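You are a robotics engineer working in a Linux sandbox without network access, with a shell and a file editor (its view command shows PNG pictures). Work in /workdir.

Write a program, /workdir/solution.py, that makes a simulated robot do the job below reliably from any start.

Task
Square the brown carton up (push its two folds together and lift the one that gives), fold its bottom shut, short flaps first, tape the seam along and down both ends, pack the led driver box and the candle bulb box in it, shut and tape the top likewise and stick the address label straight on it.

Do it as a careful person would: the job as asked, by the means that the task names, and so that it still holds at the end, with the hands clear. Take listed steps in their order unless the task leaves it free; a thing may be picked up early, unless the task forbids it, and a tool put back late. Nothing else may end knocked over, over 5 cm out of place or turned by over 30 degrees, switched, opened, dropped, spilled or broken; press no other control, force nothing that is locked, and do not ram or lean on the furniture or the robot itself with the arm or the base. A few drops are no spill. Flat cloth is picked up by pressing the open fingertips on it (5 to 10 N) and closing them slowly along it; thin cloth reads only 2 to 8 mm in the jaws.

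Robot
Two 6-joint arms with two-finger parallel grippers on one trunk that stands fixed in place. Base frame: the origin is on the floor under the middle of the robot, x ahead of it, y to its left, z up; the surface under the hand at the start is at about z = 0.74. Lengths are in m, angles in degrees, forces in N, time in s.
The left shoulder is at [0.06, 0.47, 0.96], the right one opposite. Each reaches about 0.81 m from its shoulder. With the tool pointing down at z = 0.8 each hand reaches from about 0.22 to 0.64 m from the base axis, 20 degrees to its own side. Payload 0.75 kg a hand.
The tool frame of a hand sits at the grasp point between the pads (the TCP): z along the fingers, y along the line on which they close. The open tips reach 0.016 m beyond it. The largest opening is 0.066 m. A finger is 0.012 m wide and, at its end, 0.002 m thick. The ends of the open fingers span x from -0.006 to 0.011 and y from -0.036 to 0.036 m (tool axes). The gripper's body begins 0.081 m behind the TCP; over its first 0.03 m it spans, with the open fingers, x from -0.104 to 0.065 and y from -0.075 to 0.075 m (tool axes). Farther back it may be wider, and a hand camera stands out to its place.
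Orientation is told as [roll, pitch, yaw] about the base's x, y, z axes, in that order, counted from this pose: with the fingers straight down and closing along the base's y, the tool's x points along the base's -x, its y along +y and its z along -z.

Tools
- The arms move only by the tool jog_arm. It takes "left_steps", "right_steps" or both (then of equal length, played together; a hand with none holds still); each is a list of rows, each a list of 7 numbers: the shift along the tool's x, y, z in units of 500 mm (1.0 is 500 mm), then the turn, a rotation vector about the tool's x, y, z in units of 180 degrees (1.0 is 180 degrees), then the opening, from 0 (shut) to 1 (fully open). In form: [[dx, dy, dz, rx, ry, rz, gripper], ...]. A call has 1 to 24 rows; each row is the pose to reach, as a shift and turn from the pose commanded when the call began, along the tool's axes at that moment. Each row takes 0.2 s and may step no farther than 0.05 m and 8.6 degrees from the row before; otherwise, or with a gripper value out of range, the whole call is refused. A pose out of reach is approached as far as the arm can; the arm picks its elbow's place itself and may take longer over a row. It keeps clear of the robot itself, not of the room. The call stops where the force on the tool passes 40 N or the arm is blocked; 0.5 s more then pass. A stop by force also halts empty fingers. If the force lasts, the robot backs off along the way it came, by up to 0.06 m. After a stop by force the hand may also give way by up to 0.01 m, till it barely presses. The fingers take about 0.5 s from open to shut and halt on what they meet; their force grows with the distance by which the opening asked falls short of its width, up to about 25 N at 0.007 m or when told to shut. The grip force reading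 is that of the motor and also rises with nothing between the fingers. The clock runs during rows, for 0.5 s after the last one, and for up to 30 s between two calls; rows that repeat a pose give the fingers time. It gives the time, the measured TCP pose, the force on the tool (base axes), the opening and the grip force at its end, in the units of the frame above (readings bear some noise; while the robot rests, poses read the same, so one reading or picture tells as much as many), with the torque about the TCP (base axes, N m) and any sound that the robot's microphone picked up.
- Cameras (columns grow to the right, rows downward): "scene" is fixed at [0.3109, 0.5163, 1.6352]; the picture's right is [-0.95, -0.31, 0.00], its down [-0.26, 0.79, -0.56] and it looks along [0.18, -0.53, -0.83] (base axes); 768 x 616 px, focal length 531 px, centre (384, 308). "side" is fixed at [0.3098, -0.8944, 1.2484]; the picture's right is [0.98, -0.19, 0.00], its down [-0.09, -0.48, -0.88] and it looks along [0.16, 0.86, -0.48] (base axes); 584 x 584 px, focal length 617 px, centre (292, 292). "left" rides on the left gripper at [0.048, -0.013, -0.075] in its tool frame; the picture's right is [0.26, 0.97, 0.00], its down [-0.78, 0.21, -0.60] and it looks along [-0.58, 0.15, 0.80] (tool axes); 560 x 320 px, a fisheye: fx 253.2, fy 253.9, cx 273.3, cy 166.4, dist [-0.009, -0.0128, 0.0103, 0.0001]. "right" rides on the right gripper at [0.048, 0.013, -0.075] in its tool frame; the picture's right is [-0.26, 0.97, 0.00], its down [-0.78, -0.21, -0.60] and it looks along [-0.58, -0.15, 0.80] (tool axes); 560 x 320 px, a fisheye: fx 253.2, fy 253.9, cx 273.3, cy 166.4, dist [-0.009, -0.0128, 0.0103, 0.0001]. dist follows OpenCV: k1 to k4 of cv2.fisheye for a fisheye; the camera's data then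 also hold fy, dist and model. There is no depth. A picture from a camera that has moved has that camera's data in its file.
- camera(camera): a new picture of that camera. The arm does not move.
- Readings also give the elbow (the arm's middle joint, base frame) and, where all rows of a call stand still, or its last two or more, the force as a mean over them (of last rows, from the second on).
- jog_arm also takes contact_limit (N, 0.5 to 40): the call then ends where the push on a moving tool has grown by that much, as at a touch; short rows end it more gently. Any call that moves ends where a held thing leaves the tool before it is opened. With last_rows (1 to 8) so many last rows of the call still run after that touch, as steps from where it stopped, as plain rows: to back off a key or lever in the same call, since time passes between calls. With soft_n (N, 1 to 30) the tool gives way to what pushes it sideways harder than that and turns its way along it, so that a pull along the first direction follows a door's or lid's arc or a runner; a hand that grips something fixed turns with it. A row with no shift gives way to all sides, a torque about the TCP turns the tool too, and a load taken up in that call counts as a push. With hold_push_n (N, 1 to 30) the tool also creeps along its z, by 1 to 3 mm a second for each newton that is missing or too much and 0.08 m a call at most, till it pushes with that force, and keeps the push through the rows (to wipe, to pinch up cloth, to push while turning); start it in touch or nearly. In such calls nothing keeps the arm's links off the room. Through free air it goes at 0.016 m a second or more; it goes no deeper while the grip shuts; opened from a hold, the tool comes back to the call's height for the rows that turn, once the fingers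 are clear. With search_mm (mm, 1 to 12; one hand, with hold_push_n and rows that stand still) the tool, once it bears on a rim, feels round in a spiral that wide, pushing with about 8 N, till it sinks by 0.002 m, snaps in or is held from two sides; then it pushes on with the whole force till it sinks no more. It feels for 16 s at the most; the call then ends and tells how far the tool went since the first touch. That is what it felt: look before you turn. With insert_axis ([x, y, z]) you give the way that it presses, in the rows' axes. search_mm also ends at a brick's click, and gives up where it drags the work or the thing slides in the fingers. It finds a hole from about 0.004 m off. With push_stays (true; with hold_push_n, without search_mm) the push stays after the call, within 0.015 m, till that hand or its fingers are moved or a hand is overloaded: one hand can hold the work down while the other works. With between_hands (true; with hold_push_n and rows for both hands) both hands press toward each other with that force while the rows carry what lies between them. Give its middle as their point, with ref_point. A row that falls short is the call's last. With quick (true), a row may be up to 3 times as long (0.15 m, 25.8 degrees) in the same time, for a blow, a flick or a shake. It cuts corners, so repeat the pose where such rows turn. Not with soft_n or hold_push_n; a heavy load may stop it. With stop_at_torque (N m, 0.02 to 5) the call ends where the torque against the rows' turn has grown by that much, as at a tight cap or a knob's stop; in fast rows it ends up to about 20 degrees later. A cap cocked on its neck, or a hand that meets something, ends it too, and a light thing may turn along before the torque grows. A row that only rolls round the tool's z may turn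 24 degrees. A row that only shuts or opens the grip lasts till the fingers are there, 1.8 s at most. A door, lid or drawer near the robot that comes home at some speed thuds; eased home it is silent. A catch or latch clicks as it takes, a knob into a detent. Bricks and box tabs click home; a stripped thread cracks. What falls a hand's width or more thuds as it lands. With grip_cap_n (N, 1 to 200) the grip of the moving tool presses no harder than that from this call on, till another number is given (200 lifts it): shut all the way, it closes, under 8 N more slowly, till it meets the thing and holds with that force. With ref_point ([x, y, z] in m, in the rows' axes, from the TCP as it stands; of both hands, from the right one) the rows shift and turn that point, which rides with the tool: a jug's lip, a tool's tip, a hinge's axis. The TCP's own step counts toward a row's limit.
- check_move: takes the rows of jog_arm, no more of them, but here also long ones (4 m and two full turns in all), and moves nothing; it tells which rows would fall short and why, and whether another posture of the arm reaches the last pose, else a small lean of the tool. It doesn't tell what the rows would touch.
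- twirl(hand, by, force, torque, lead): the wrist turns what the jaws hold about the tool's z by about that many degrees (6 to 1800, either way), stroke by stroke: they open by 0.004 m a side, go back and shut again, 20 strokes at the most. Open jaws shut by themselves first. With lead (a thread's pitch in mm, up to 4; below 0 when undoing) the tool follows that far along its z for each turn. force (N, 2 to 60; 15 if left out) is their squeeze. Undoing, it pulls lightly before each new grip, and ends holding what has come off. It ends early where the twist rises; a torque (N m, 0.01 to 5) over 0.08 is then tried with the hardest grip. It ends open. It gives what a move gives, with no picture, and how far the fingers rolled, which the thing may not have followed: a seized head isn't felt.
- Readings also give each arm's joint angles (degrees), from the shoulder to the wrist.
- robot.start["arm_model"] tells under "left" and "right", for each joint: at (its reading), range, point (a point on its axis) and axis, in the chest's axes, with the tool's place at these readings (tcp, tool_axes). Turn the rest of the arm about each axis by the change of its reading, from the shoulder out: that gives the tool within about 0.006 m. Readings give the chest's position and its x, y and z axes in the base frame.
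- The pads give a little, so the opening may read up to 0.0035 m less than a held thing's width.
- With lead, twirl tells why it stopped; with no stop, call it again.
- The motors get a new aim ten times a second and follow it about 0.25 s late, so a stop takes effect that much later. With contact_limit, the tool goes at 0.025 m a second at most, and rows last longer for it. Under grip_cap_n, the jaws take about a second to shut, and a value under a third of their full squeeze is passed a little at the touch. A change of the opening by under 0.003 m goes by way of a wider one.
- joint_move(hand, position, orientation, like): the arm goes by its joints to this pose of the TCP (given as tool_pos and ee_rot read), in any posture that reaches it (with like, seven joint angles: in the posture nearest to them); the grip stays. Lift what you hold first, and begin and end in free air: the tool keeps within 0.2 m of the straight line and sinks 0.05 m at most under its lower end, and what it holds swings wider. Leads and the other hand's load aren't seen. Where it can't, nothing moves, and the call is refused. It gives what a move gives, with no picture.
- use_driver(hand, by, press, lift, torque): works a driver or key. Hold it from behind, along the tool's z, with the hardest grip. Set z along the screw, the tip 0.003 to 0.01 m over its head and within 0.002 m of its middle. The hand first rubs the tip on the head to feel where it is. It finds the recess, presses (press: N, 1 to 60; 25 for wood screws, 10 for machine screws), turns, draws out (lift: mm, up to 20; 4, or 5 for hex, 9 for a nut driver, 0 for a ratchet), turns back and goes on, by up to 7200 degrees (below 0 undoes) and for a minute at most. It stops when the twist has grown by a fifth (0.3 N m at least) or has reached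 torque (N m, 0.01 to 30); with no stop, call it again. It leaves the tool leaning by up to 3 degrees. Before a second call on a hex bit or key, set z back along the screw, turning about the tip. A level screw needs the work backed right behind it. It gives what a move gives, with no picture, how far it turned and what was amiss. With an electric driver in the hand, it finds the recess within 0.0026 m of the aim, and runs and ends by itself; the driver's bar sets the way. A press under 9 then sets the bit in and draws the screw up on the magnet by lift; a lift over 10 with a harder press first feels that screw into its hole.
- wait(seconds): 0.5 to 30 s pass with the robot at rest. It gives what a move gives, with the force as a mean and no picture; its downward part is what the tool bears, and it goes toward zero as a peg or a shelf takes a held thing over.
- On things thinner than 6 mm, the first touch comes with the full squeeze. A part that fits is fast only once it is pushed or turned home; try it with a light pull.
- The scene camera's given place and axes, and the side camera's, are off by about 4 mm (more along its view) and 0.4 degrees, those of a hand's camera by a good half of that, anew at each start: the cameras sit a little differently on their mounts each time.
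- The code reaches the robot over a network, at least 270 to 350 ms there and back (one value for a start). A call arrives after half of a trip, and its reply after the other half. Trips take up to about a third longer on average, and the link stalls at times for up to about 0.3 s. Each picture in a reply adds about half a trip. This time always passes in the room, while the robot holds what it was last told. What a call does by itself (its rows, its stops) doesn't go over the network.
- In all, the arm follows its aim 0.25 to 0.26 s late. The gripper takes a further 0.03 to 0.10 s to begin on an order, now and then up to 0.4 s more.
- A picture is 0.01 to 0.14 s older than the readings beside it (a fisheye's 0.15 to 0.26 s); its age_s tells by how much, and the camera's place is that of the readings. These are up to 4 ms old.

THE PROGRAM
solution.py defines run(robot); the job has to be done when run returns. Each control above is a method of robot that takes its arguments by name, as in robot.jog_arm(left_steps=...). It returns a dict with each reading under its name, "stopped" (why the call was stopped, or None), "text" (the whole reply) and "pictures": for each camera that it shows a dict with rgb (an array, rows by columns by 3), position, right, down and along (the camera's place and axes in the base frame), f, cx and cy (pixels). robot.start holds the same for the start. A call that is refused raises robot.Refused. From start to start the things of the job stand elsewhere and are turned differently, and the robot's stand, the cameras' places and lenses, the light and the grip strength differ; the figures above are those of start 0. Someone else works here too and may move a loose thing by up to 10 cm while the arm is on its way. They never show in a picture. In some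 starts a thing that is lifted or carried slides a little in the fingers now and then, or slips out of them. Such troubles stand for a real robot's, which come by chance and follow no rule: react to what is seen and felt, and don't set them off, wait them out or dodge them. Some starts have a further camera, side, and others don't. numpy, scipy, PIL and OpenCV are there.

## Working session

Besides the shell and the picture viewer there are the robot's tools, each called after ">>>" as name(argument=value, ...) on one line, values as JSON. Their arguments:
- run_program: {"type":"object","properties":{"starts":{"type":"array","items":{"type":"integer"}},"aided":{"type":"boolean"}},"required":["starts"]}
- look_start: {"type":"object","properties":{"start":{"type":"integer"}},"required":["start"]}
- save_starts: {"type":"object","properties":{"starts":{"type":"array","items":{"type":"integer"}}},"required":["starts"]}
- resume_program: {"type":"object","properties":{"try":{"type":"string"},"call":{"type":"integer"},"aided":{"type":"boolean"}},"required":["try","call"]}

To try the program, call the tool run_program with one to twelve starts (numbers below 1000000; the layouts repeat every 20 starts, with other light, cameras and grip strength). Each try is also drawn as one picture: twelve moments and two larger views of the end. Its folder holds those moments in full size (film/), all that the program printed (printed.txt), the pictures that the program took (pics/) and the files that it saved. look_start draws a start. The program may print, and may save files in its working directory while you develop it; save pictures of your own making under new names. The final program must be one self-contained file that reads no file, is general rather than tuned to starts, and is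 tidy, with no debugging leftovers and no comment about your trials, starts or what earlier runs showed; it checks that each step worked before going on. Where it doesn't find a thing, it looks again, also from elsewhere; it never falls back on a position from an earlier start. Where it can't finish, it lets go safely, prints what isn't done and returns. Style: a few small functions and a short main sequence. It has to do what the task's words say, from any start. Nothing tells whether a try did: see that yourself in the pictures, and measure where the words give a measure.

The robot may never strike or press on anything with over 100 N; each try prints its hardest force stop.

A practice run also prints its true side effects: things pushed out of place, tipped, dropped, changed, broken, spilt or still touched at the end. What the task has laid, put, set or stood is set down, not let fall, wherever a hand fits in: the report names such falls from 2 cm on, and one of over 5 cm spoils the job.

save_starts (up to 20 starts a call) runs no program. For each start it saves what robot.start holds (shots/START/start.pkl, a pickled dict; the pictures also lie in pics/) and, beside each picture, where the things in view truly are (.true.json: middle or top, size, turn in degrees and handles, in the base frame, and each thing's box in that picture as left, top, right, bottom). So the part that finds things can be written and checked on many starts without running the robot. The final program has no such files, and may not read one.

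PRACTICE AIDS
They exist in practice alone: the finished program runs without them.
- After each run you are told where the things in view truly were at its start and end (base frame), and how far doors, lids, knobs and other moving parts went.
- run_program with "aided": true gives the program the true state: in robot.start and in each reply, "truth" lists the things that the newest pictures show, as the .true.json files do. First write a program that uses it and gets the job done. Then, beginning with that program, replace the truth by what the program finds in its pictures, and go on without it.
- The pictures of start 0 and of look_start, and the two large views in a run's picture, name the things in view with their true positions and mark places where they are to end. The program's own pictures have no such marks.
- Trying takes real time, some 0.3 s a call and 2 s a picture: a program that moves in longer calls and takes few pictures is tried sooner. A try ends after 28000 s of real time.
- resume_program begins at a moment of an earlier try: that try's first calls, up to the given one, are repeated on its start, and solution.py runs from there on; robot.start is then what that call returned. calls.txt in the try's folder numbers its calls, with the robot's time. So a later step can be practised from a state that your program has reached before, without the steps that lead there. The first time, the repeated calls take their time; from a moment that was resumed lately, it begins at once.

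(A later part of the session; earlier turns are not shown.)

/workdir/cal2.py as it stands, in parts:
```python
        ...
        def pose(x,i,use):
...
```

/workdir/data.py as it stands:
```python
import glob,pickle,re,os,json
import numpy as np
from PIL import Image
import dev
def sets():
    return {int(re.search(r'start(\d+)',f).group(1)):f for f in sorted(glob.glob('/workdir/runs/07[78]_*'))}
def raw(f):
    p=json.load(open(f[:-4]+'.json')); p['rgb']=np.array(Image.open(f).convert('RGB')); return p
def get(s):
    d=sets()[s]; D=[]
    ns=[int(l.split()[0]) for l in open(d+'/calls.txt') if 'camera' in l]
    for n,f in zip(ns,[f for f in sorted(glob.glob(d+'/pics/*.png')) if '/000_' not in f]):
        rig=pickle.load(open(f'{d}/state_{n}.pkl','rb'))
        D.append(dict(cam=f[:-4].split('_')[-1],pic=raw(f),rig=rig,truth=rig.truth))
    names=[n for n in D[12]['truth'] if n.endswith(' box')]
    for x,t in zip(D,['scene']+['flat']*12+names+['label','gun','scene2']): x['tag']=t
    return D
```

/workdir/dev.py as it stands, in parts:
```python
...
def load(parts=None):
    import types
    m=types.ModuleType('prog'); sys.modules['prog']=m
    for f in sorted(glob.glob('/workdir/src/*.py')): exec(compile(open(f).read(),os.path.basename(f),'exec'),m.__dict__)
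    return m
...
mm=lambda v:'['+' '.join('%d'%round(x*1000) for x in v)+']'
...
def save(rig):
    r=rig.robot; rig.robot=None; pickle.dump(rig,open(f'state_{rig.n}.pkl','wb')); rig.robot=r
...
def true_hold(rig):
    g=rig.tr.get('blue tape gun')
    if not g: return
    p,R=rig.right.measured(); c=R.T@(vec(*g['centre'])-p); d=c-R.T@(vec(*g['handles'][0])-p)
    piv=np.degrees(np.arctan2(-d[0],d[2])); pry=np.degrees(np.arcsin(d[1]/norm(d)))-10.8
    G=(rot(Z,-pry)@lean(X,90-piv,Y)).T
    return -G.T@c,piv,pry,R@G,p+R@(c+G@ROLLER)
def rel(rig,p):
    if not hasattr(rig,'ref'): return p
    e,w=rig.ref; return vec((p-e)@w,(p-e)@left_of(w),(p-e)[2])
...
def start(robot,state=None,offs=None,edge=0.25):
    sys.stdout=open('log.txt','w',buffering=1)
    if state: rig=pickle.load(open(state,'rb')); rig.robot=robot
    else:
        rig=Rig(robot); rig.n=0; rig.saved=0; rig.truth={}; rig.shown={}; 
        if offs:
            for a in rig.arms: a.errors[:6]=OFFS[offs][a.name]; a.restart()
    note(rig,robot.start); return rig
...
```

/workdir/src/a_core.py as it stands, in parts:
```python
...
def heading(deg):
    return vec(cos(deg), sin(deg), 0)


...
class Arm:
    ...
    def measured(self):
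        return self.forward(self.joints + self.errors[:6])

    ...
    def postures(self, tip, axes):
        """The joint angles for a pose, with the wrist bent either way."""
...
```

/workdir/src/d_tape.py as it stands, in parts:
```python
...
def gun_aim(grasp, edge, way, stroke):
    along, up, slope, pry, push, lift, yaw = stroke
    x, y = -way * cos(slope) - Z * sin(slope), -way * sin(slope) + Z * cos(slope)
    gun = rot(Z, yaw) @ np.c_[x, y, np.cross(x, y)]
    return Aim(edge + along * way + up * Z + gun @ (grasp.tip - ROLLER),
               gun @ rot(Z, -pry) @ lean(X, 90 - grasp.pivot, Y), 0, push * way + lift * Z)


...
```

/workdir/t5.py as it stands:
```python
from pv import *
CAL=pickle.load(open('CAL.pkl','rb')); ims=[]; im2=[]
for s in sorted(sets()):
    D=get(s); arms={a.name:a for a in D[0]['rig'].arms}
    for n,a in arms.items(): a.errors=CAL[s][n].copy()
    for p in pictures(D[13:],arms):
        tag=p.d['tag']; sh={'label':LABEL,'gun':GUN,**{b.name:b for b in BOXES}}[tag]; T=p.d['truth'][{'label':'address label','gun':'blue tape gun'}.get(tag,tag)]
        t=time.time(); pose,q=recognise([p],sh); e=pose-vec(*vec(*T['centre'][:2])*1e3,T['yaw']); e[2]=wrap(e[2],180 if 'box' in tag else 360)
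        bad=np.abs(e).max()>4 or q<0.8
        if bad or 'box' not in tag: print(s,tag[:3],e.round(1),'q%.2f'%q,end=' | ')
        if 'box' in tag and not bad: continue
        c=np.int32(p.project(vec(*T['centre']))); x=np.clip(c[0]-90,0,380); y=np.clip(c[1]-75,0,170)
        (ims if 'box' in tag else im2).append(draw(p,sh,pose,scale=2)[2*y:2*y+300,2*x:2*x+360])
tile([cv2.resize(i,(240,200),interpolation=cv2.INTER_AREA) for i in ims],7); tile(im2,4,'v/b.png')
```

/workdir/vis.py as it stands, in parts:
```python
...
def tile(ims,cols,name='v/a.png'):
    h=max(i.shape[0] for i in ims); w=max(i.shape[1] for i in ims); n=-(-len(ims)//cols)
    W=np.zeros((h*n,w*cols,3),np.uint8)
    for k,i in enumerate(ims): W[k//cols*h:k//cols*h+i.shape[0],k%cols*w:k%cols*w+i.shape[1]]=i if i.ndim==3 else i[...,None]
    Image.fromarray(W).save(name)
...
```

>>> run_program(starts=[10,0,14,7], aided=true)

```text
start 10: the program ran to its end; ended at 809 s after 306 calls; force stops 1, the hardest at 40 N; side effects: none; picture: runs/080_start10/film.png
truly, at the start (base frame, m): brown carton middle [0.378, 0.083, 0.742], turned 9.0 degrees; led driver box middle [0.314, -0.302, 0.76], turned 55.0 degrees; brown carton inside top [0.385, 0.039, 0.813], turned 9.0 degrees; candle bulb box middle [0.453, -0.313, 0.76], turned 69.0 degrees; address label middle [0.622, -0.304, 0.815], turned -84.0 degrees; brown carton left bottom flap middle [0.362, -0.003, 0.748], turned to 0.0 degrees (shut 90.0, open 0.0); brown carton left wall middle [0.348, 0.078, 0.748], turned to 2.0 degrees (shut 90.0, open 0.0); brown carton front bottom flap middle [0.392, -0.002, 0.742], turned to 0.0 degrees (shut 90.0, open 0.0); brown carton left top flap middle [0.335, 0.16,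 0.748], turned to 0.0 degrees (shut 90.0, open 0.0); brown carton front top flap middle [0.364, 0.168, 0.742], turned to 0.0 degrees (shut 90.0, open 0.0); label feeder middle [0.648, -0.301, 0.777], turned -84.0 degrees; brown carton back wall middle [0.516, 0.106, 0.751], turned to 178.0 degrees (shut 90.0, open 0.0); brown carton back bottom flap middle [0.53, 0.021, 0.751], turned to 0.0 degrees (shut 90.0, open 0.0); brown carton back top flap middle [0.502, 0.191, 0.751], turned to 0.0 degrees (shut 90.0, open 0.0); brown carton right bottom flap middle [0.559, 0.03, 0.744], turned to -0.0 degrees (shut 90.0, open 0.0); brown carton right top flap middle [0.532, 0.192, 0.744], turned to -0.0 degrees (shut 90.0, open 0.0)
truly, at the end (base frame, m): brown carton middle [0.277, -0.05, 0.861], turned -29.0 degrees; led driver box middle [0.324, -0.381, 0.76], turned 89.0 degrees; brown carton inside top [0.312, 0.013, 0.906], turned -29.0 degrees; candle bulb box middle [0.418, -0.381, 0.76], turned 89.0 degrees; address label middle [0.623, -0.304, 0.815], turned -84.0 degrees; brown carton back bottom flap middle [0.338, 0.047, 0.933], turned to 53.4 degrees (shut 90.0, open 0.0); brown carton front bottom flap middle [0.291, -0.025, 0.933], turned to 53.4 degrees (shut 90.0, open 0.0); brown carton left bottom flap middle [0.255, 0.042, 0.9], turned to 102.6 degrees (shut 90.0, open 0.0); brown carton left wall middle [0.226, 0.061, 0.861], turned to 87.2 degrees (shut 90.0, open 0.0); brown carton right bottom flap middle [0.374, -0.02, 0.9], turned to 102.6 degrees (shut 90.0, open 0.0); brown carton back wall middle [0.352, 0.072, 0.861], turned to 92.8 degrees (shut 90.0, open 0.0); brown carton right wall middle [0.404, -0.038, 0.861], turned to 87.2 degrees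 (shut 90.0, open 0.0); label feeder middle [0.648, -0.302, 0.777], turned -84.0 degrees; brown carton left top flap middle [0.226, 0.061, 0.779], turned to 0.0 degrees (shut 90.0, open 0.0); blue tape gun middle [0.565, -0.206, 0.769], turned 66.0 degrees; brown carton back top flap middle [0.352, 0.072, 0.775], turned to 0.1 degrees (shut 90.0, open 0.0)
truly, parts that move: brown carton left bottom flap turns from 90 (shut) to 0 (open) degrees: 0 at the start, 0 to 172 on the way, 102.6 at the end; brown carton left wall turns from 90 (shut) to 0 (open) degrees: 2 at the start, 2 to 135 on the way, 87.2 at the end; brown carton front bottom flap turns from 90 (shut) to 0 (open) degrees: 0 at the start, -8.2 to 90.7 on the way, 53.4 at the end; brown carton left top flap turns from 90 (shut) to 0 (open) degrees: 0 at the start, 0 to 0 on the way, 0 at the end; brown carton front top flap turns from 90 (shut) to 0 (open) degrees: 0 at the start, -0.8 to 6 on the way, 2.6 at the end; brown carton back wall turns from 90 (shut) to 0 (open) degrees: 178 at the start, 45 to 178 on the way, 92.8 at the end; brown carton back bottom flap turns from 90 (shut) to 0 (open) degrees: 0 at the start, 0 to 90.7 on the way, 53.4 at the end; brown carton back top flap turns from 90 (shut) to 0 (open) degrees: 0 at the start, -4.2 to 3.1 on the way, 0.1 at the end

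start 0: the program ran to its end; ended at 823 s after 303 calls; force stops 0; side effects: none; picture: runs/080_start0/film.png
truly, at the start (base frame, m): brown carton middle [0.434, 0.126, 0.742], turned 52.0 degrees; led driver box middle [0.457, -0.406, 0.76], turned 112.0 degrees; brown carton inside top [0.469, 0.098, 0.813], turned 52.0 degrees; candle bulb box middle [0.475, -0.092, 0.76], turned 158.0 degrees; address label middle [0.589, -0.224, 0.815], turned -106.0 degrees; brown carton left top flap middle [0.351, 0.153, 0.748], turned to 0.0 degrees (shut 90.0, open 0.0); brown carton left wall middle [0.416, 0.102, 0.748], turned to 2.0 degrees (shut 90.0, open 0.0); brown carton front top flap middle [0.367, 0.179, 0.742], turned to 0.0 degrees (shut 90.0, open 0.0); brown carton left bottom flap middle [0.481, 0.051, 0.748], turned to 0.0 degrees (shut 90.0, open 0.0); label feeder middle [0.613, -0.231, 0.777], turned -106.0 degrees; brown carton front bottom flap middle [0.502, 0.072, 0.742], turned to 0.0 degrees (shut 90.0, open 0.0); brown carton back top flap middle [0.453, 0.289, 0.751], turned to 0.0 degrees (shut 90.0, open 0.0); brown carton back wall middle [0.521, 0.236, 0.751], turned to 178.0 degrees (shut 90.0, open 0.0); brown carton back bottom flap middle [0.589, 0.182, 0.751], turned to 0.0 degrees (shut 90.0, open 0.0)
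truly, at the end (base frame, m): brown carton middle [0.315, -0.064, 0.861], turned -27.0 degrees; led driver box middle [0.457, -0.406, 0.76], turned 112.0 degrees; brown carton inside top [0.348, 0.0, 0.906], turned -27.0 degrees; candle bulb box middle [0.346, -0.386, 0.76], turned 90.0 degrees; address label middle [0.589, -0.224, 0.815], turned -106.0 degrees; brown carton front bottom flap middle [0.328, -0.038, 0.933], turned to 53.6 degrees (shut 90.0, open 0.0); brown carton back bottom flap middle [0.374, 0.035, 0.933], turned to 53.4 degrees (shut 90.0, open 0.0); brown carton left bottom flap middle [0.291, 0.028, 0.9], turned to 102.8 degrees (shut 90.0, open 0.0); brown carton left wall middle [0.261, 0.046, 0.861], turned to 87.2 degrees (shut 90.0, open 0.0); brown carton right bottom flap middle [0.411, -0.031, 0.902], turned to 100.5 degrees (shut 90.0, open 0.0); brown carton back wall middle [0.387, 0.061, 0.861], turned to 92.8 degrees (shut 90.0, open 0.0); brown carton left top flap middle [0.261, 0.046, 0.779], turned to 0.0 degrees (shut 90.0, open 0.0); brown carton front top flap middle [0.315, -0.063, 0.775], turned to 1.4 degrees (shut 90.0, open 0.0); brown carton back top flap middle [0.387, 0.06, 0.775], turned to 1.2 degrees (shut 90.0, open 0.0); red banana plug middle [0.569, -0.56, 0.746], turned 0.0 degrees; red banana plug middle [0.611, -0.56, 0.746], turned 0.0 degrees
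truly, parts that move: brown carton left top flap turns from 90 (shut) to 0 (open) degrees: 0 at the start, 0 to 0 on the way, 0 at the end; brown carton left wall turns from 90 (shut) to 0 (open) degrees: 2 at the start, 2 to 135 on the way, 87.2 at the end; brown carton front top flap turns from 90 (shut) to 0 (open) degrees: 0 at the start, -4 to 6.2 on the way, 1.4 at the end; brown carton left bottom flap turns from 90 (shut) to 0 (open) degrees: 0 at the start, 0 to 172 on the way, 102.8 at the end; brown carton front bottom flap turns from 90 (shut) to 0 (open) degrees: 0 at the start, -2 to 91 on the way, 53.6 at the end; brown carton back top flap turns from 90 (shut) to 0 (open) degrees: 0 at the start, -4.2 to 3.4 on the way, 1.2 at the end; brown carton back wall turns from 90 (shut) to 0 (open) degrees: 178 at the start, 45 to 178 on the way, 92.8 at the end; brown carton back bottom flap turns from 90 (shut) to 0 (open) degrees: 0 at the start, 0 to 91 on the way, 53.4 at the end

start 14: the program ran to its end; ended at 1163 s after 439 calls; force stops 0; side effects: order bulbs broken; picture: runs/080_start14/film.png
truly, at the start (base frame, m): brown carton middle [0.448, 0.275, 0.742], turned 64.0 degrees; led driver box middle [0.426, 0.082, 0.76], turned -173.0 degrees; brown carton inside top [0.489, 0.256, 0.813], turned 64.0 degrees; candle bulb box middle [0.4, -0.139, 0.76], turned -80.0 degrees; address label middle [0.571, -0.113, 0.815], turned -95.0 degrees; brown carton back wall middle [0.509, 0.401, 0.751], turned to 178.0 degrees (shut 90.0, open 0.0); brown carton left wall middle [0.435, 0.248, 0.748], turned to 2.0 degrees (shut 90.0, open 0.0); brown carton front top flap middle [0.371, 0.313, 0.742], turned to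 0.0 degrees (shut 90.0, open 0.0); brown carton left top flap middle [0.361, 0.284, 0.748], turned to 0.0 degrees (shut 90.0, open 0.0); brown carton back top flap middle [0.431, 0.439, 0.751], turned to 0.0 degrees (shut 90.0, open 0.0); brown carton right wall middle [0.522, 0.429, 0.744], turned to 2.0 degrees (shut 90.0, open 0.0); brown carton front bottom flap middle [0.526, 0.238, 0.742], turned to 0.0 degrees (shut 90.0, open 0.0); brown carton left bottom flap middle [0.51, 0.212, 0.748], turned to 0.0 degrees (shut 90.0, open 0.0); brown carton back bottom flap middle [0.587, 0.364, 0.751], turned to 0.0 degrees (shut 90.0, open 0.0); brown carton right top flap middle [0.448, 0.464, 0.744], turned to -0.0 degrees (shut 90.0, open 0.0); brown carton right bottom flap middle [0.597, 0.393, 0.744], turned to -0.0 degrees (shut 90.0, open 0.0)
truly, at the end (base frame, m): brown carton middle [0.301, -0.108, 0.783], turned 154.0 degrees; led driver box middle [0.32, -0.387, 0.76], turned 86.0 degrees; brown carton inside top [0.338, -0.032, 0.788], turned 154.0 degrees; candle bulb box middle [0.417, -0.388, 0.76], turned -90.0 degrees; address label middle [0.571, -0.113, 0.815], turned -95.0 degrees; brown carton back top flap middle [0.324, -0.045, 0.936], turned to 1.0 degrees (shut 90.0, open 0.0); brown carton left top flap middle [0.394, -0.141, 0.892], turned to 0.2 degrees (shut 90.0, open 0.0); brown carton front top flap middle [0.279, -0.153, 0.853], turned to -0.1 degrees (shut 90.0, open 0.0); brown carton right top flap middle [0.211, -0.052, 0.892], turned to -0.0 degrees (shut 90.0, open 0.0); brown carton back wall middle [0.346, 0.0, 0.866], turned to 92.8 degrees (shut 90.0, open 0.0); brown carton left wall middle [0.415, -0.098, 0.825],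 turned to 87.2 degrees (shut 90.0, open 0.0); brown carton right wall middle [0.232, -0.009, 0.825], turned to 87.2 degrees (shut 90.0, open 0.0); brown carton left bottom flap middle [0.393, -0.064, 0.792], turned to 102.0 degrees (shut 90.0, open 0.0); brown carton back bottom flap middle [0.354, 0.017, 0.791], turned to 52.7 degrees (shut 90.0, open 0.0); brown carton right bottom flap middle [0.274, -0.003, 0.793], turned to 101.8 degrees (shut 90.0, open 0.0)
truly, parts that move: brown carton back wall turns from 90 (shut) to 0 (open) degrees: 178 at the start, 45 to 178 on the way, 92.8 at the end; brown carton left wall turns from 90 (shut) to 0 (open) degrees: 2 at the start, 2 to 135 on the way, 87.2 at the end; brown carton front top flap turns from 90 (shut) to 0 (open) degrees: 0 at the start, -0.3 to 5.3 on the way, -0.1 at the end; brown carton left top flap turns from 90 (shut) to 0 (open) degrees: 0 at the start, 0 to 0.3 on the way, 0.2 at the end; brown carton back top flap turns from 90 (shut) to 0 (open) degrees: 0 at the start, -3.4 to 3.9 on the way, 1 at the end; brown carton right wall turns from 90 (shut) to 0 (open) degrees: 2 at the start, 2 to 135 on the way, 87.2 at the end; brown carton front bottom flap turns from 90 (shut) to 0 (open) degrees: 0 at the start, -7.7 to 90.8 on the way, 54.6 at the end; brown carton left bottom flap turns from 90 (shut) to 0 (open) degrees: 0 at the start, 0 to 172 on the way, 102 at the end

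start 7: the program ran to its end; ended at 643 s after 229 calls; force stops 0; side effects: none; picture: runs/080_start7/film.png
truly, at the start (base frame, m): brown carton middle [0.469, 0.086, 0.742], turned 64.0 degrees; led driver box middle [0.358, -0.269, 0.76], turned -91.0 degrees; brown carton inside top [0.509, 0.067, 0.813], turned 64.0 degrees; candle bulb box middle [0.304, -0.112, 0.76], turned 104.0 degrees; address label middle [0.614, -0.154, 0.815], turned -95.0 degrees; brown carton left top flap middle [0.382, 0.096, 0.748], turned to 0.0 degrees (shut 90.0, open 0.0); brown carton front top flap middle [0.392, 0.124, 0.742], turned to 0.0 degrees (shut 90.0, open 0.0); brown carton left wall middle [0.456, 0.059, 0.748], turned to 2.0 degrees (shut 90.0, open 0.0); brown carton back top flap middle [0.454, 0.25, 0.751], turned to 0.0 degrees (shut 90.0, open 0.0); brown carton left bottom flap middle [0.53, 0.023, 0.748], turned to 0.0 degrees (shut 90.0, open 0.0); brown carton front bottom flap middle [0.547, 0.048, 0.742], turned to 0.0 degrees (shut 90.0, open 0.0); brown carton back wall middle [0.531, 0.212, 0.751], turned to 178.0 degrees (shut 90.0, open 0.0); brown carton right top flap middle [0.471, 0.275, 0.744], turned to -0.0 degrees (shut 90.0, open 0.0); brown carton right wall middle [0.545, 0.239, 0.744], turned to 2.0 degrees (shut 90.0, open 0.0); label feeder middle [0.64, -0.156, 0.777], turned -95.0 degrees; brown carton back bottom flap middle [0.609, 0.174, 0.751], turned to 0.0 degrees (shut 90.0, open 0.0)
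truly, at the end (base frame, m): brown carton middle [0.382, 0.113, 0.742], turned -94.0 degrees; led driver box middle [0.32, -0.385, 0.76], turned -90.0 degrees; brown carton inside top [0.337, 0.116, 0.813], turned -94.0 degrees; candle bulb box middle [0.414, -0.389, 0.76], turned 91.0 degrees; address label middle [0.614, -0.154, 0.815], turned -95.0 degrees; brown carton back top flap middle [0.457, -0.033, 0.75], turned to 0.4 degrees (shut 90.0, open 0.0); brown carton back wall middle [0.371, -0.027, 0.751], turned to 178.0 degrees (shut 90.0, open 0.0); brown carton front top flap middle [0.468, 0.106, 0.742], turned to 0.1 degrees (shut 90.0, open 0.0); brown carton left top flap middle [0.466, 0.137, 0.748], turned to 0.0 degrees (shut 90.0, open 0.0); brown carton back bottom flap middle [0.285, -0.02, 0.751], turned to 0.0 degrees (shut 90.0, open 0.0); brown carton left wall middle [0.384, 0.143, 0.748], turned to 2.0 degrees (shut 90.0, open 0.0); brown carton front bottom flap middle [0.296, 0.119, 0.742], turned to 0.1 degrees (shut 90.0, open 0.0); brown carton left bottom flap middle [0.302, 0.149, 0.748], turned to 0.2 degrees (shut 90.0, open 0.0); label feeder middle [0.64, -0.156, 0.777], turned -95.0 degrees; carton leaflet middle [0.838, 0.066, 0.873], turned -84.0 degrees
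truly, parts that move: brown carton left top flap turns from 90 (shut) to 0 (open) degrees: 0 at the start, 0 to 0 on the way, 0 at the end; brown carton front top flap turns from 90 (shut) to 0 (open) degrees: 0 at the start, 0 to 0.1 on the way, 0.1 at the end; brown carton left wall turns from 90 (shut) to 0 (open) degrees: 2 at the start, 2 to 2 on the way, 2 at the end; brown carton back top flap turns from 90 (shut) to 0 (open) degrees: 0 at the start, 0 to 0.4 on the way, 0.4 at the end; brown carton left bottom flap turns from 90 (shut) to 0 (open) degrees: 0 at the start, 0 to 0.4 on the way, 0.2 at the end; brown carton front bottom flap turns from 90 (shut) to 0 (open) degrees: 0 at the start, 0 to 0.1 on the way, 0.1 at the end; brown carton back wall turns from 90 (shut) to 0 (open) degrees: 178 at the start, 178 to 178 on the way, 178 at the end; brown carton right top flap turns from 90 (shut) to 0 (open) degrees: -0 at the start, -0 to -0 on the way, -0 at the end
```

```bash
cd /workdir; cat > lg.sh <<'E'
#!/bin/bash
# lg.sh run_start from-step: brief log
R=$(ls -d runs/$1* | tail -1); echo $R; awk -v s="== ${2:-0} " 'index($0,s){p=1} p' $R/log.txt | grep -v '  anchor' | sed 's/the commanded pose.*//; s/ true / T/; s/, /,/g' | cut -c1-${4:-150} | head -${3:-60}
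E
chmod +x lg.sh; ls -la --time-style=full-iso runs/080_*/log.txt | cut -c40-; ./lg.sh 080_start10 5; ./lg.sh 080_start0 9;  ./lg.sh 080_start14 9; ./lg.sh 080_start7 5
```

```text
3 06:02:03.921576814 +0000 runs/080_start0/log.txt
3 06:01:56.600022553 +0000 runs/080_start10/log.txt
3 06:05:51.940892489 +0000 runs/080_start14/log.txt
3 05:58:28.069074723 +0000 runs/080_start7/log.txt
runs/080_start10
[145] == 5 square it up  t=392
[148] see carton fit 0.82 T[388,114,-97,2] err [-2,2,0] ang [4]
[151] see carton fit 0.94 T[379,45,-97] err [-2,-1,0]
[165] see carton fit 0.88 T[391,116,-98,30] err [-1,-2,0] ang [31]
[180] see carton fit 0.95 T[391,112,-99,81] err [-1,-2,0] ang [81]
[180] == 6 stand it bottom up  t=477
[183] see carton fit 0.90 T[391,112,-99,81] err [-1,-2,0] ang [82]
[190] == 7 fold the short bottom flaps  t=501
[193] see carton fit 0.89 T[364,20,-92,0,0,0,0,0] err [-1,-3,0] ang [0,4,2,1,1]
[202] == 8 fold the long bottom flaps  t=528
[206] see carton fit 0.95 T[349,-5,-26,-3,103,103,0,-2] err [-1,-3,1] ang [-2,100,98,-2,4]
[211] == 9 tape the bottom  t=556
[215] see carton fit 0.96 T[352,-8,-27,-3,103,103,46,47] err [-1,-3,1] ang [-3,95,95,44,41]
[222] see tape g fit 0.92 T[660,-474,-3] err [-9,-4,0]
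[225] confirm fit 0.68 T[660,-474,-3] err [-14,-1,1]
[235] (-0.006,0.019,59) R[395 -16 1115] e[1 1 0] w21.8 c[316 -72 861] y-26 t90 bb91 fb91 ft3 lb103 lw87 rb103 piv43 pry0.7 al61 roller[-6 -9 5] tip[-6
[240] (-0.006,0.019,59) R[396 -18 1115] e[1 0 -1] w21.8 c[314 -73 861] y-27 t90 bb91 fb91 ft3 lb103 lw87 rb103 piv43 pry0.2 al61 roller[-9 -5 -1] tip[
[245] (-0.006,0.019,59) R[395 -17 1114] e[1 1 -2] w21.8 piv48 pry0.2 al61 roller[-11 -23 -7] tip[-73 -15 -18]
[250] (-0.006,0.019,60) R[396 -17 1114] e[-1 2 -2] w21.8 c[314 -72 861] y-27 t90 bb91 fb91 ft3 lb103 lw87 rb103 piv37 pry1.4 al62 roller[-12 4 -10] ti
tape the bottom: the tape does not stick on the far wall
  >> 254 heard: thud,thud
[261] see carton fit 0.95 T[320,17,-27,-3,103,103,53,53] err [-3,-3,1] ang [-2,95,95,50,45]
[268] see tape g fit 0.56 T[563,-205,65] err [-5,-12,1]
[270] see tape g fit 0.35 T[563,-205,65] err [27,-1,54]
[272] see tape g fit 0.05 T[563,-205,65] err [122,68,69]
[274] see tape g fit 0.00 T[563,-205,65] err [214,-517,0]
[276] see tape g fit 0.00 T[563,-205,65] err [373,-274,-45]
[278] see tape g fit 0.73 T[563,-205,65] err [-6,-12,1]
tape the bottom: the tape gun is not to be seen as it should be
[289] see carton fit 0.93 T[314,18,-29,-3,103,103,53,53] err [-2,-4,1] ang [-3,95,95,49,47]
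[296] see tape g fit 0.90 T[565,-206,66] err [-4,-5,0]
[299] confirm fit 0.54 T[565,-206,66] err [-5,-9,1]
  STOPPED 300 jog_arm stopped in row 3 (right hand): the force on the tool passed its limit at 40 N (the readings are from after the stop); the comman
tape the bottom: stopped in row 3 (right hand): the force on the tool passed its limit at 40 N (the readings are from after the stop); 
FAILED tape the bottom
runs/080_start0
[202] == 9 tape the bottom  t=554
[206] see carton fit 0.96 T[388,-20,-25,-3,112,112,46,47] err [-1,-1,-1] ang [-2,95,95,44,41]
[213] see tape g fit 0.94 T[740,-448,-2] err [-5,-1,0]
[216] confirm fit 0.73 T[740,-448,-2] err [-7,0,0]
[226] (-0.006,0.019,56) R[420 -20 1111] e[-3 3 -1] w21.8 c[353 -86 861] y-25 t90 bb91 fb91 ft3 lb111 lw87 rb106 piv45 pry-0.2 al59 roller[3 -1 10] tip
[231] (-0.006,0.019,56) R[422 -22 1112] e[0 2 0] w21.8 c[353 -86 861] y-25 t90 bb91 fb91 ft3 lb110 lw87 rb104 piv42 pry-0.3 al59 roller[-4 -8 5] tip[-
[236] (-0.006,0.019,55) R[420 -20 1110] e[0 3 0] w21.8 c[353 -86 861] y-25 t90 bb91 fb91 ft3 lb109 lw87 rb104 piv47 pry0.1 al58 roller[-8 -27 2] tip[-
[241] (-0.006,0.019,57) R[425 -23 1112] e[-1 2 -1] w21.8 c[350 -87 861] y-26 t90 bb91 fb91 ft4 lb108 lw87 rb103 piv35 pry0.5 al59 roller[-9 -2 1] tip[
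tape the bottom: the tape does not stick on the far wall
  >> 245 heard: thud,thud
[252] see carton fit 0.94 T[358,-1,-23,-2,103,101,53,54] err [-1,-1,0] ang [-2,95,95,49,46]
[259] see tape g fit 0.39 T[469,-201,51] err [357,-687,18]
[261] see tape g fit 0.14 T[469,-201,51] err [385,104,1]
[263] see tape g fit 0.07 T[469,-201,51] err [407,88,-15]
[265] see tape g fit 0.47 T[469,-201,51] err [-7,34,5]
[267] see tape g fit 0.05 T[469,-201,51] err [-114,-185,-42]
[269] see tape g fit 0.00 T[469,-201,51] err [401,-438,-75]
tape the bottom: the tape gun is not to be seen as it should be
[280] see carton fit 0.94 T[354,-2,-25,-3,103,101,53,54] err [-1,-1,-1] ang [-2,95,95,48,47]
[287] see tape g fit 0.28 T[469,-201,51] err [356,-665,15]
[289] see tape g fit 0.15 T[469,-201,51] err [393,110,1]
[291] see tape g fit 0.07 T[469,-201,51] err [405,92,-14]
[293] see tape g fit 0.50 T[469,-201,51] err [-25,86,87]
[295] see tape g fit 0.05 T[469,-201,51] err [-114,-186,-42]
[297] see tape g fit 0.37 T[469,-201,51] err [349,-664,14]
tape the bottom: the tape gun is not to be seen as it should be
FAILED tape the bottom
runs/080_start14
[249] == 9 tape the bottom  t=679
[253] see carton fit 0.93 T[352,-10,-27,-3,103,103,46,46] err [1,-1,1] ang [-2,95,95,41,38]
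tape the bottom: the left hand cannot reach there
[262] see carton fit 0.88 T[352,-10,-27,-3,103,103,46,46] err [1,-1,1] ang [-3,95,95,40,41]
[270] see tape g fit 0.94 T[692,-297,-5] err [-2,-1,0]
[273] confirm fit 0.67 T[692,-297,-5] err [-2,0,0]
[283] (-0.006,0.019,60) R[395 -16 1115] e[-4 3 -2] w21.8 c[316 -73 861] y-27 t90 bb91 fb91 ft2 lb103 lw87 rb103 piv51 pry0.9 al62 roller[4 24 17] tip[
[288] (-0.006,0.019,60) R[396 -16 1115] e[-3 4 -2] w22.0 c[313 -74 861] y-28 t90 bb91 fb91 ft3 lb103 lw87 rb103 piv50 pry3.2 al60 roller[-6 22 16] tip
  >> 292 heard: rip
[293] (-0.006,0.019,60) R[398 -18 1114] e[-2 2 -2] w21.8 c[313 -74 861] y-28 t90 bb91 fb91 ft3 lb103 lw88 rb103 piv50 pry1.2 al62 roller[-5 -9 6] tip[
  >> 294 heard: rip,rip
[295] (0.09,0.011,58) R[308 27 1103] e[0 1 -3] w24.9 c[313 -74 861] y-28 t90 bb91 fb91 ft2 lb106 lw88 rb103 piv54 pry13.0 al52 roller[57 5 11] tip[-61
  >> 300 heard: snap
[301] (-0.01,0.011,44) R[170 94 1080] e[-5 1 -4] w25.1 c[314 -71 861] y-28 t90 bb91 fb91 lb107 lw88 rb103 piv54 pry12.8 al40 roller[-30 6 11] tip[-62 
  >> 302 heard: rip
  >> 304 heard: rip
  >> 319 heard: snap
[320] (-0.1,0.08,60) R[298 32 1174] e[1 0 -6] w22.4 c[325 -78 861] y-28 t90 bb91 fb55 lb103 lw93 rb103 piv57 pry-8.0 al76 roller[-52 7 51] tip[-65 -16
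[329] == 10 turn the carton over  t=869
[333] see carton fit 0.79 T[350,-10,-28,-3,103,103,54,53] err [0,-1,1] ang [-2,90,90,90,90]
[343] == 11 spread the top flaps  t=911
[346] see carton fit 0.66 T[311,-79,-26,-3,0,0,1,0] err [6,-10,1] ang [-2,-6,7,12,13]
[349] see carton fit 0.63 T[311,-79,-26,-3,0,0,1,0] err [18,11,1] ang [-2,-12,5,-4,17]
[354] see carton fit 0.53 T[311,-79,-26,-3,0,0,1,0] err [2,19,3] ang [3,4,-2,-9,12]
[359] see carton fit 0.65 T[311,-79,-26,-3,0,0,1,0] err [3,-11,2] ang [-1,-6,7,-8,4]
[364] see carton fit 0.64 T[311,-79,-26,-3,0,0,1,0] err [21,11,0] ang [-2,-16,8,-6,18]
[369] see carton fit 0.68 T[311,-79,-26,-3,0,0,1,0] err [7,-6,3] ang [-3,-7,7,9,16]
spread the top flaps: the carton is not to be seen as it should be
[378] see carton fit 0.66 T[311,-79,-26,-3,0,0,1,0] err [6,-10,1] ang [-2,-6,8,12,14]
[381] see carton fit 0.65 T[311,-79,-26,-3,0,0,1,0] err [19,11,1] ang [-1,-13,6,-4,18]
[386] see carton fit 0.54 T[311,-79,-26,-3,0,0,1,0] err [2,20,1] ang [5,3,-1,-12,13]
[391] see carton fit 0.62 T[311,-79,-26,-3,0,0,1,0] err [3,-11,2] ang [-1,-6,6,-6,4]
[396] see carton fit 0.58 T[311,-79,-26,-3,0,0,1,0] err [20,17,2] ang [1,-18,7,-9,21]
[401] see carton fit 0.65 T[311,-79,-26,-3,0,0,1,0] err [8,-5,2] ang [-2,-6,7,8,17]
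spread the top flaps: the carton is not to be seen as it should be
[410] see carton fit 0.63 T[311,-79,-26,-3,0,0,1,0] err [7,-9,1] ang [-2,-6,7,11,14]
[413] see carton fit 0.70 T[311,-79,-26,-3,0,0,1,0] err [19,12,0] ang [-1,-17,6,-6,18]
[418] see carton fit 0.57 T[311,-79,-26,-3,0,0,1,0] err [4,21,4] ang [4,7,-2,-14,13]
[423] see carton fit 0.60 T[311,-79,-26,-3,0,0,1,0] err [2,-11,2] ang [-1,-5,6,-11,4]
[428] see carton fit 0.67 T[311,-79,-26,-3,0,0,1,0] err [464,-785,-65] ang [0,0,0,0,0]
[433] see carton fit 0.66 T[311,-79,-26,-3,0,0,1,0] err [8,-5,1] ang [-2,-5,7,8,17]
spread the top flaps: the carton is not to be seen as it should be
FAILED spread the top flaps
runs/080_start7
[172] == 5 square it up  t=489
[175] see carton fit 0.60 T[382,113,-94,2] err [-4,-1,1] ang [4]
[178] see carton fit 0.64 T[382,113,-94,2] err [1,-2,-2] ang [4]
[183] see carton fit 0.82 T[382,113,-94,2] err [-2,0,-1] ang [4]
  >> 186 right hand out of reach,approached as far as the arm can: row 20 (row 20: joint 6 at its end (1 is at the shoulder); short by 0.002 m and 3.0
[190] see carton fit 0.89 T[377,43,-94] err [-2,-1,-1]
  >> 191 right hand out of reach,approached as far as the arm can: row 23 (row 23: joint 6 at its end (1 is at the shoulder); short by 0.008 m and 6.0
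square it up: the left hand fell short
  >> 195 right hand out of reach,approached as far as the arm can: row 14 (row 14: joint 4 at its end (1 is at the shoulder); short by 0.004 m and 3.0
[200] see carton fit 0.78 T[382,113,-94,2] err [0,1,0] ang [5]
  >> 203 right hand out of reach,approached as far as the arm can: row 9 (row 9: joint 6 at its end (1 is at the shoulder); short by 0.005 m and 4.0 d
[207] see carton fit 0.86 T[377,43,-94] err [-2,-1,-1]
  >> 208 right hand out of reach,approached as far as the arm can: row 23 (row 23: joint 6 at its end (1 is at the shoulder); short by 0.008 m and 6.0
square it up: the left hand fell short
  >> 212 right hand out of reach,approached as far as the arm can: row 14 (row 14: joint 4 at its end (1 is at the shoulder); short by 0.004 m and 3.0
[217] see carton fit 0.78 T[382,113,-94,2] err [0,1,0] ang [5]
  >> 220 right hand out of reach,approached as far as the arm can: row 9 (row 9: joint 6 at its end (1 is at the shoulder); short by 0.006 m and 4.0 d
[224] see carton fit 0.86 T[377,43,-94] err [-2,-1,-1]
  >> 225 right hand out of reach,approached as far as the arm can: row 23 (row 23: joint 6 at its end (1 is at the shoulder); short by 0.008 m and 6.0
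square it up: the left hand fell short
  >> 229 right hand out of reach,approached as far as the arm can: row 14 (row 14: joint 4 at its end (1 is at the shoulder); short by 0.004 m and 3.0
FAILED square it up
```

```bash
cd /workdir; ./lg.sh 080_start14 1 24; grep -h "gripper_force" /dev/null; python3 - <<'E'
from pv import *
for d in ('080_start14','080_start10','080_start0','080_start7'):
    r=''
    for n in range(44,80):
        try: rig=pickle.load(open(f'runs/{d}/state_{n}.pkl','rb'))
        except Exception: continue
        if rig.right.grip==0: r+=' %d:%.0fN/%.1f'%(n,rig.last['right_gripper_force'],rig.right.width*1e3)
    print(d,r)
E
sed -n 60,80p runs/080_start14/calls.txt | cut -c1-100
```

```text
runs/080_start14
[40] == 1 make room at the led driver box  t=110
[42] see candle fit 1.00 T[400,-139,-80] err [0,1,0]
[44] see led dr fit 1.00 T[426,82,-173] err [-1,1,1]
[48] confirm fit 0.94 T[426,82,-173] err [-1,1,0]
[57] == 2 make room at the candle bulb box  t=161
[60] see led dr fit 1.00 T[320,-387,86] err [1,3,0]
[62] see candle fit 1.00 T[400,-139,-80] err [0,2,0]
[66] confirm fit 1.00 T[400,-139,-80] err [0,1,1]
  >> 68 heard: crack
[75] == 3 bring the carton between the hands  t=207
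[77] see carton fit 1.00 T[480,338,64] err [-3,2,1]
[84] see carton fit 1.00 T[464,221,65] err [-2,3,0]
[86] see carton fit 0.95 T[464,221,65] err [-1,2,0]
[94] see carton fit 1.00 T[424,273,10] err [-2,1,0]
[102] see carton fit 1.00 T[400,294,-57] err [-2,2,1]
[110] see carton fit 1.00 T[431,250,-56] err [-1,4,1]
[116] see carton fit 0.98 T[432,272,-101] err [-1,2,1]
[123] see carton fit 0.98 T[445,246,-99] err [-2,3,0]
[130] see carton fit 0.98 T[440,247,-95] err [0,2,1]
[136] see carton fit 0.97 T[380,48,-93] err [0,0,0]
[138] see carton fit 0.97 T[380,48,-93] err [-1,-1,0]
[138] == 4 look at it closely  t=386
[164] see carton fit 0.96 T[380,48,-93] err [-2,-2,1]
[164] calibrate fit 0.98 T[380,48,-93] err [0,-2,0]
080_start14  50:33N/53.0 51:32N/51.7 52:32N/51.7 53:32N/51.7 54:32N/51.7 68:28N/42.9 69:27N/42.9 70:28N/42.9 71:28N/42.9 72:28N/42.9
080_start10  52:23N/48.8 53:23N/48.8 54:23N/48.8 55:23N/48.8 56:23N/48.8 70:22N/47.6 71:22N/47.6 72:23N/47.6 73:22N/47.6 74:22N/47.6
080_start0  56:24N/47.6 57:24N/47.4 58:24N/47.4 59:24N/47.4 60:24N/47.4
080_start7  52:33N/48.5 53:33N/48.5 54:33N/48.5 55:33N/48.5 56:32N/48.5 71:31N/45.7 72:32N/45.5 73:30N/45.5 74:30N/45.5 75:31N/45.5
60 171.6 s camera
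61 176.6 s jog_arm
62 176.9 s camera
63 183.2 s jog_arm
64 188.1 s jog_arm
65 189.9 s jog_arm
66 190.3 s camera
67 192.8 s jog_arm
68 194.4 s jog_arm
69 196.3 s jog_arm
70 198.8 s jog_arm
71 200.3 s jog_arm
72 202.0 s jog_arm
73 203.5 s jog_arm
74 205.3 s jog_arm
75 207.0 s jog_arm
76 209.3 s jog_arm
77 209.7 s camera
78 216.1 s jog_arm
79 217.5 s jog_arm
80 220.9 s jog_arm
```

```bash
cd /workdir; python3 - <<'E'
from pv import *
fs=sorted(glob.glob('runs/080*/held_*.pkl')); L=[pickle.load(open(f,'rb')) for f in fs]
for f,l in zip(fs,L): print(f[9:],mm(l['hold'][0]),np.round(l['hold'][1:3]))
pick=[0,3,4,6,8,11]
tile([np.uint8(L[i]['pic']['rgb'])[:,60:460] for i in pick],3)
E
grep -n "tape gun" -A14 shots/7/pics/000_scene.true.json | tr -d '\n ' | cut -c1-400
```

```text
start0/held_226.pkl [-55 -16 -14] [45. -0.]
start0/held_231.pkl [-61 -17 -16] [42. -0.]
start0/held_236.pkl [-66 -18 -19] [47.  0.]
start0/held_241.pkl [-67 -18 -20] [35.  1.]
start10/held_235.pkl [-61 -14 -12] [43.  1.]
start10/held_240.pkl [-67 -15 -15] [43.  0.]
start10/held_245.pkl [-73 -15 -18] [48.  0.]
start10/held_250.pkl [-77 -15 -19] [37.  1.]
start14/held_283.pkl [-51 -18 -20] [51.  1.]
start14/held_288.pkl [-55 -18 -21] [50.  3.]
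start14/held_293.pkl [-59 -18 -22] [50.  1.]
start14/held_295.pkl [-61 -21 -22] [54. 13.]
start14/held_301.pkl [-62 -22 -22] [54. 13.]
start14/held_320.pkl [-65 -16 -25] [57. -8.]
```

View /workdir/v/a.png

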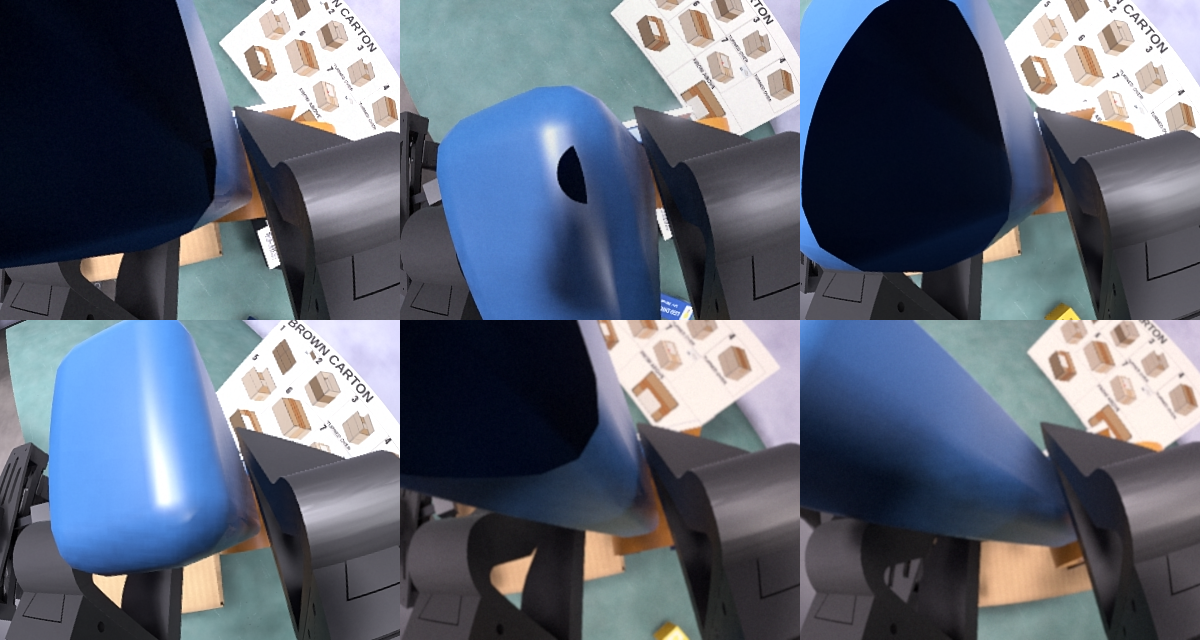

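```bash
cd /workdir; for r in 070 075 076; do grep -E "roller|heard" runs/${r}_start10/log.txt | sed 's/ R\[.*piv/ piv/' | head -9 | cut -c1-130; echo; done; python3 - <<'E'
from pv import *
for d,ns in (('080_start0',range(217,232)),('080_start10',range(226,236)),('080_start14',range(274,294))):
    for n in ns:
        try: rig=pickle.load(open(f'runs/{d}/state_{n}.pkl','rb'))
        except Exception: continue
        h=true_hold(rig)
        if h and rig.right.load[1]: print(d[4:],n,'piv%.0f pry%.1f'%h[1:3],'tip',mm(h[0]),'roller',mm(rel(rig,h[4])),'al%.0f'%-np.degrees(np.arctan2(h[3][2,0],h[3][2,1])),'e',mm(rig.right.measured()[0]-rig.right.aim().tip),np.round(rig.last['right_ft_force']))
E
```

```text
[123] (0.026, 0.002, 30) piv50 pry1.2 al31 roller[31 3 -1] tip[-51 -13 -15]
[124] (0.026, -0.021, 24) piv50 pry2.0 al24 roller[28 1 -20] tip[-52 -12 -16]
[125] (0.011, -0.021, 24) piv51 pry1.6 al24 roller[14 4 -23] tip[-52 -13 -15]
  >> 126 heard: rip
[126] (0.011, -0.022, 24) piv52 pry-0.1 al19 roller[13 12 -8] tip[-51 -12 -17]
  >> 127 heard: rip
[127] (0.011, -0.047, 24) piv53 pry-0.2 al16 roller[13 16 -23] tip[-52 -12 -17]
[128] (0.011, -0.043, 44) piv53 pry0.2 al40 roller[12 16 -39] tip[-53 -12 -17]
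  >> 129 heard: rip

[251]  piv60 pry0.1 al11 roller[-747 201 -146] tip[-47 -20 -18]
[254]  piv50 pry-0.1 al90 roller[-638 266 69] tip[-44 -21 -15]
  >> 258 heard: rip
[259] (-0.013, -0.045, 65) piv43 pry9.3 al69 roller[-13 -19 -45] tip[-49 -16 -12]
  >> 260 heard: rip
[261] (-0.012, -0.008, 63) piv42 pry11.7 al64 roller[-12 -19 -9] tip[-48 -17 -12]
[263] (-0.006, 0.017, 62) piv42 pry4.1 al60 roller[-7 -18 12] tip[-51 -13 -15]
  >> 264 heard: rip
[265] (0.09, 0.011, 58) piv43 pry9.1 al57 roller[87 -13 9] tip[-51 -17 -14]

  >> 258 heard: rip
[258] (-0.013, -0.045, 66) piv40 pry9.6 al69 roller[-14 -19 -45] tip[-48 -16 -12]
  >> 259 heard: rip
[259] (-0.006, 0.019, 63) piv39 pry2.1 al64 roller[2 -21 11] tip[-52 -15 -13]
[260] (0.09, 0.011, 58) piv40 pry7.9 al58 roller[87 -19 9] tip[-52 -16 -14]
  >> 265 heard: snap, rip, rip, rip
[265] (-0.01, 0.011, 44) piv40 pry9.3 al43 roller[-12 -15 10] tip[-52 -15 -13]
[266] (0.026, -0.022, 24) piv43 pry4.4 al23 roller[24 -13 -18] tip[-52 -14 -16]
  >> 267 heard: rip

start0 219 piv52 pry-0.2 tip [-52 -19 -17] roller [856 -506 892] al90 e [0 -1 -4] [ 8. -0. -9.]
start0 220 piv51 pry-0.4 tip [-52 -19 -16] roller [755 -503 991] al90 e [-1 2 -2] [10. -0. -3.]
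start0 222 piv51 pry-0.5 tip [-51 -17 -15] roller [-30 20 55] al59 e [-2 1 3] [ -6.  -8. -10.]
start0 223 piv51 pry-1.0 tip [-50 -17 -15] roller [-29 21 -2] al59 e [-1 1 -5] [ 8. 10. -2.]
start0 224 piv52 pry11.0 tip [-52 -19 -14] roller [-18 22 -40] al60 e [5 -4 5] [13.  4. -3.]
start0 225 piv45 pry-0.2 tip [-55 -16 -14] roller [3 -1 10] al59 e [-3 3 -1] [ 3.  4. -5.]
start0 227 piv45 pry-0.8 tip [-55 -17 -15] roller [-37 0 47] al59 e [0 0 2] [-6. -9. -9.]
start0 228 piv45 pry-0.4 tip [-55 -17 -14] roller [-38 2 -7] al59 e [1 0 -3] [ 7.  8. -2.]
start0 229 piv46 pry12.7 tip [-58 -21 -15] roller [-24 2 -44] al60 e [4 -1 7] [11. -2. -6.]
start0 230 piv42 pry0.1 tip [-62 -17 -16] roller [-6 -9 6] al59 e [0 2 0] [ 4.  4. -5.]
start10 228 piv51 pry-1.3 tip [-54 -20 -17] roller [774 -539 891] al92 e [1 -1 -3] [  1.  -1. -10.]
start10 229 piv51 pry-1.0 tip [-54 -20 -16] roller [674 -536 991] al90 e [1 0 -1] [ 8. -0. -4.]
start10 231 piv51 pry-1.0 tip [-53 -13 -11] roller [-27 16 48] al62 e [-2 2 1] [ -6.  -8. -10.]
start10 232 piv50 pry-0.9 tip [-53 -14 -12] roller [-28 16 -6] al62 e [-1 2 -4] [ 6. 10. -1.]
start10 233 piv48 pry9.1 tip [-60 -17 -12] roller [-17 11 -53] al66 e [9 -7 3] [ 9. -3. -8.]
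start10 234 piv43 pry0.7 tip [-61 -14 -12] roller [-6 -9 5] al61 e [1 1 0] [ 4.  2. -6.]
start14 276 piv53 pry-0.1 tip [-49 -17 -19] roller [806 -360 900] al91 e [0 1 -3] [  2.   1. -10.]
start14 277 piv53 pry-0.5 tip [-48 -18 -19] roller [706 -362 998] al93 e [1 -1 -5] [10.  4. -4.]
start14 279 piv53 pry-0.1 tip [-48 -17 -19] roller [-29 29 58] al62 e [-1 2 1] [ -5.  -8. -10.]
start14 280 piv52 pry-0.5 tip [-48 -17 -19] roller [-29 30 3] al63 e [-1 1 -4] [ 8. 11. -1.]
start14 281 piv53 pry8.1 tip [-49 -19 -18] roller [-11 32 -42] al67 e [9 -8 1] [10. -2. -9.]
start14 282 piv51 pry0.9 tip [-51 -18 -20] roller [4 24 17] al62 e [-4 3 -2] [ 2.  3. -9.]
start14 284 piv51 pry0.5 tip [-51 -17 -20] roller [-35 26 52] al62 e [1 0 0] [ -6.  -9. -10.]
start14 285 piv51 pry0.3 tip [-52 -18 -19] roller [-38 27 -2] al62 e [2 -1 -5] [ 8. 10. -2.]
start14 286 piv51 pry10.5 tip [-54 -20 -19] roller [-13 25 -44] al66 e [5 -4 4] [12. -0. -7.]
start14 287 piv50 pry3.2 tip [-55 -18 -21] roller [-6 22 16] al60 e [-3 4 -2] [ 4.  2. -8.]
start14 289 piv50 pry2.6 tip [-55 -18 -20] roller [-51 -5 45] al60 e [2 -2 -4] [ 6. 11.  0.]
start14 290 piv50 pry1.2 tip [-55 -17 -21] roller [-47 -8 -3] al61 e [2 -2 0] [-0. -0. -0.]
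start14 291 piv51 pry9.6 tip [-57 -19 -21] roller [-18 -9 -52] al67 e [8 -3 3] [10. -0. -8.]
start14 292 piv51 pry0.9 tip [-60 -18 -22] roller [-4 -9 5] al63 e [-2 2 -2] [ 3.  2. -9.]
```

```bash
cd /workdir; cat > /tmp/t.py <<'E'
from pv import *
st=pickle.load(open('shots/10/start.pkl','rb')); a=Arm('right',st)
def Q(c,psi,h,piv,end,*s):
    u=heading(psi); way=-u; e=vec(*c,h)+end*0.1037*way+0.0037*Z
    g=gun_aim(Grasp(vec(-0.05,-0.015,-0.015),piv),e,way,Stroke(*s)); 
    try: return a.postures(g.tip,g.axes)[1].round().astype(int)
    except Trouble: return None
for h in (INVERTED,UPRIGHT):
  for psi in (-27,):
    for s in [(-1,-0.013,-0.045,sl,12,0,0,y) for sl in (62,70,80,90) for y in (0,)]+[(-1,0.01,0.011,60,6),(1,-0.1,0.011,55,9),(1,-0.01,0.011,44,9),(1,0.026,-0.022,24,2),(1,0.012,-0.05,24,-8),(1,0.012,-0.05,50,-4)]:
        print('%.2f'%h,psi,s[:5],Q((0.35,0),psi,h,50,*s))
E
python3 /tmp/t.py; python3 t5.py >/dev/null; python3 -c "
from PIL import Image; Image.open('/workdir/v/b.png').crop((360,0,1440,300)).save('/workdir/v/a.png')"
```

```text
0.91 -27 (-1, -0.013, -0.045, 62, 12) [ 54  10  91 173 -28 -12]
0.91 -27 (-1, -0.013, -0.045, 70, 12) [  48   11   87 -167  -32  -27]
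0.91 -27 (-1, -0.013, -0.045, 80, 12) [  40   15   81 -151  -40  -37]
0.91 -27 (-1, -0.013, -0.045, 90, 12) [  34   20   74 -140  -50  -41]
0.91 -27 (-1, 0.01, 0.011, 60, 6) [ 61   8  84 158 -37  -2]
0.91 -27 (1, -0.1, 0.011, 55, 9) [ 77  10  83 140 -45  20]
0.91 -27 (1, -0.01, 0.011, 44, 9) [ 94  23  71 123 -61  31]
0.91 -27 (1, 0.026, -0.022, 24, 2) [106  44  59 104 -77  31]
0.91 -27 (1, 0.012, -0.05, 24, -8) [105  47  64  97 -78  32]
0.91 -27 (1, 0.012, -0.05, 50, -4) [ 96  26  77 114 -61  39]
0.84 -27 (-1, -0.013, -0.045, 62, 12) [ 54  14  99 169 -16  -7]
0.84 -27 (-1, -0.013, -0.045, 70, 12) [  48   15   96 -161  -21  -34]
0.84 -27 (-1, -0.013, -0.045, 80, 12) [  40   18   90 -141  -30  -48]
0.84 -27 (-1, -0.013, -0.045, 90, 12) [  34   23   83 -131  -41  -52]
0.84 -27 (-1, 0.01, 0.011, 60, 6) [ 61  10  95 148 -26   9]
0.84 -27 (1, -0.1, 0.011, 55, 9) [ 77  13  93 129 -36  34]
0.84 -27 (1, -0.01, 0.011, 44, 9) [ 94  25  81 117 -55  43]
0.84 -27 (1, 0.026, -0.022, 24, 2) [106  50  63 102 -75  40]
0.84 -27 (1, 0.012, -0.05, 24, -8) [105  54  65  95 -77  40]
0.84 -27 (1, 0.012, -0.05, 50, -4) [ 96  31  83 108 -57  50]
```

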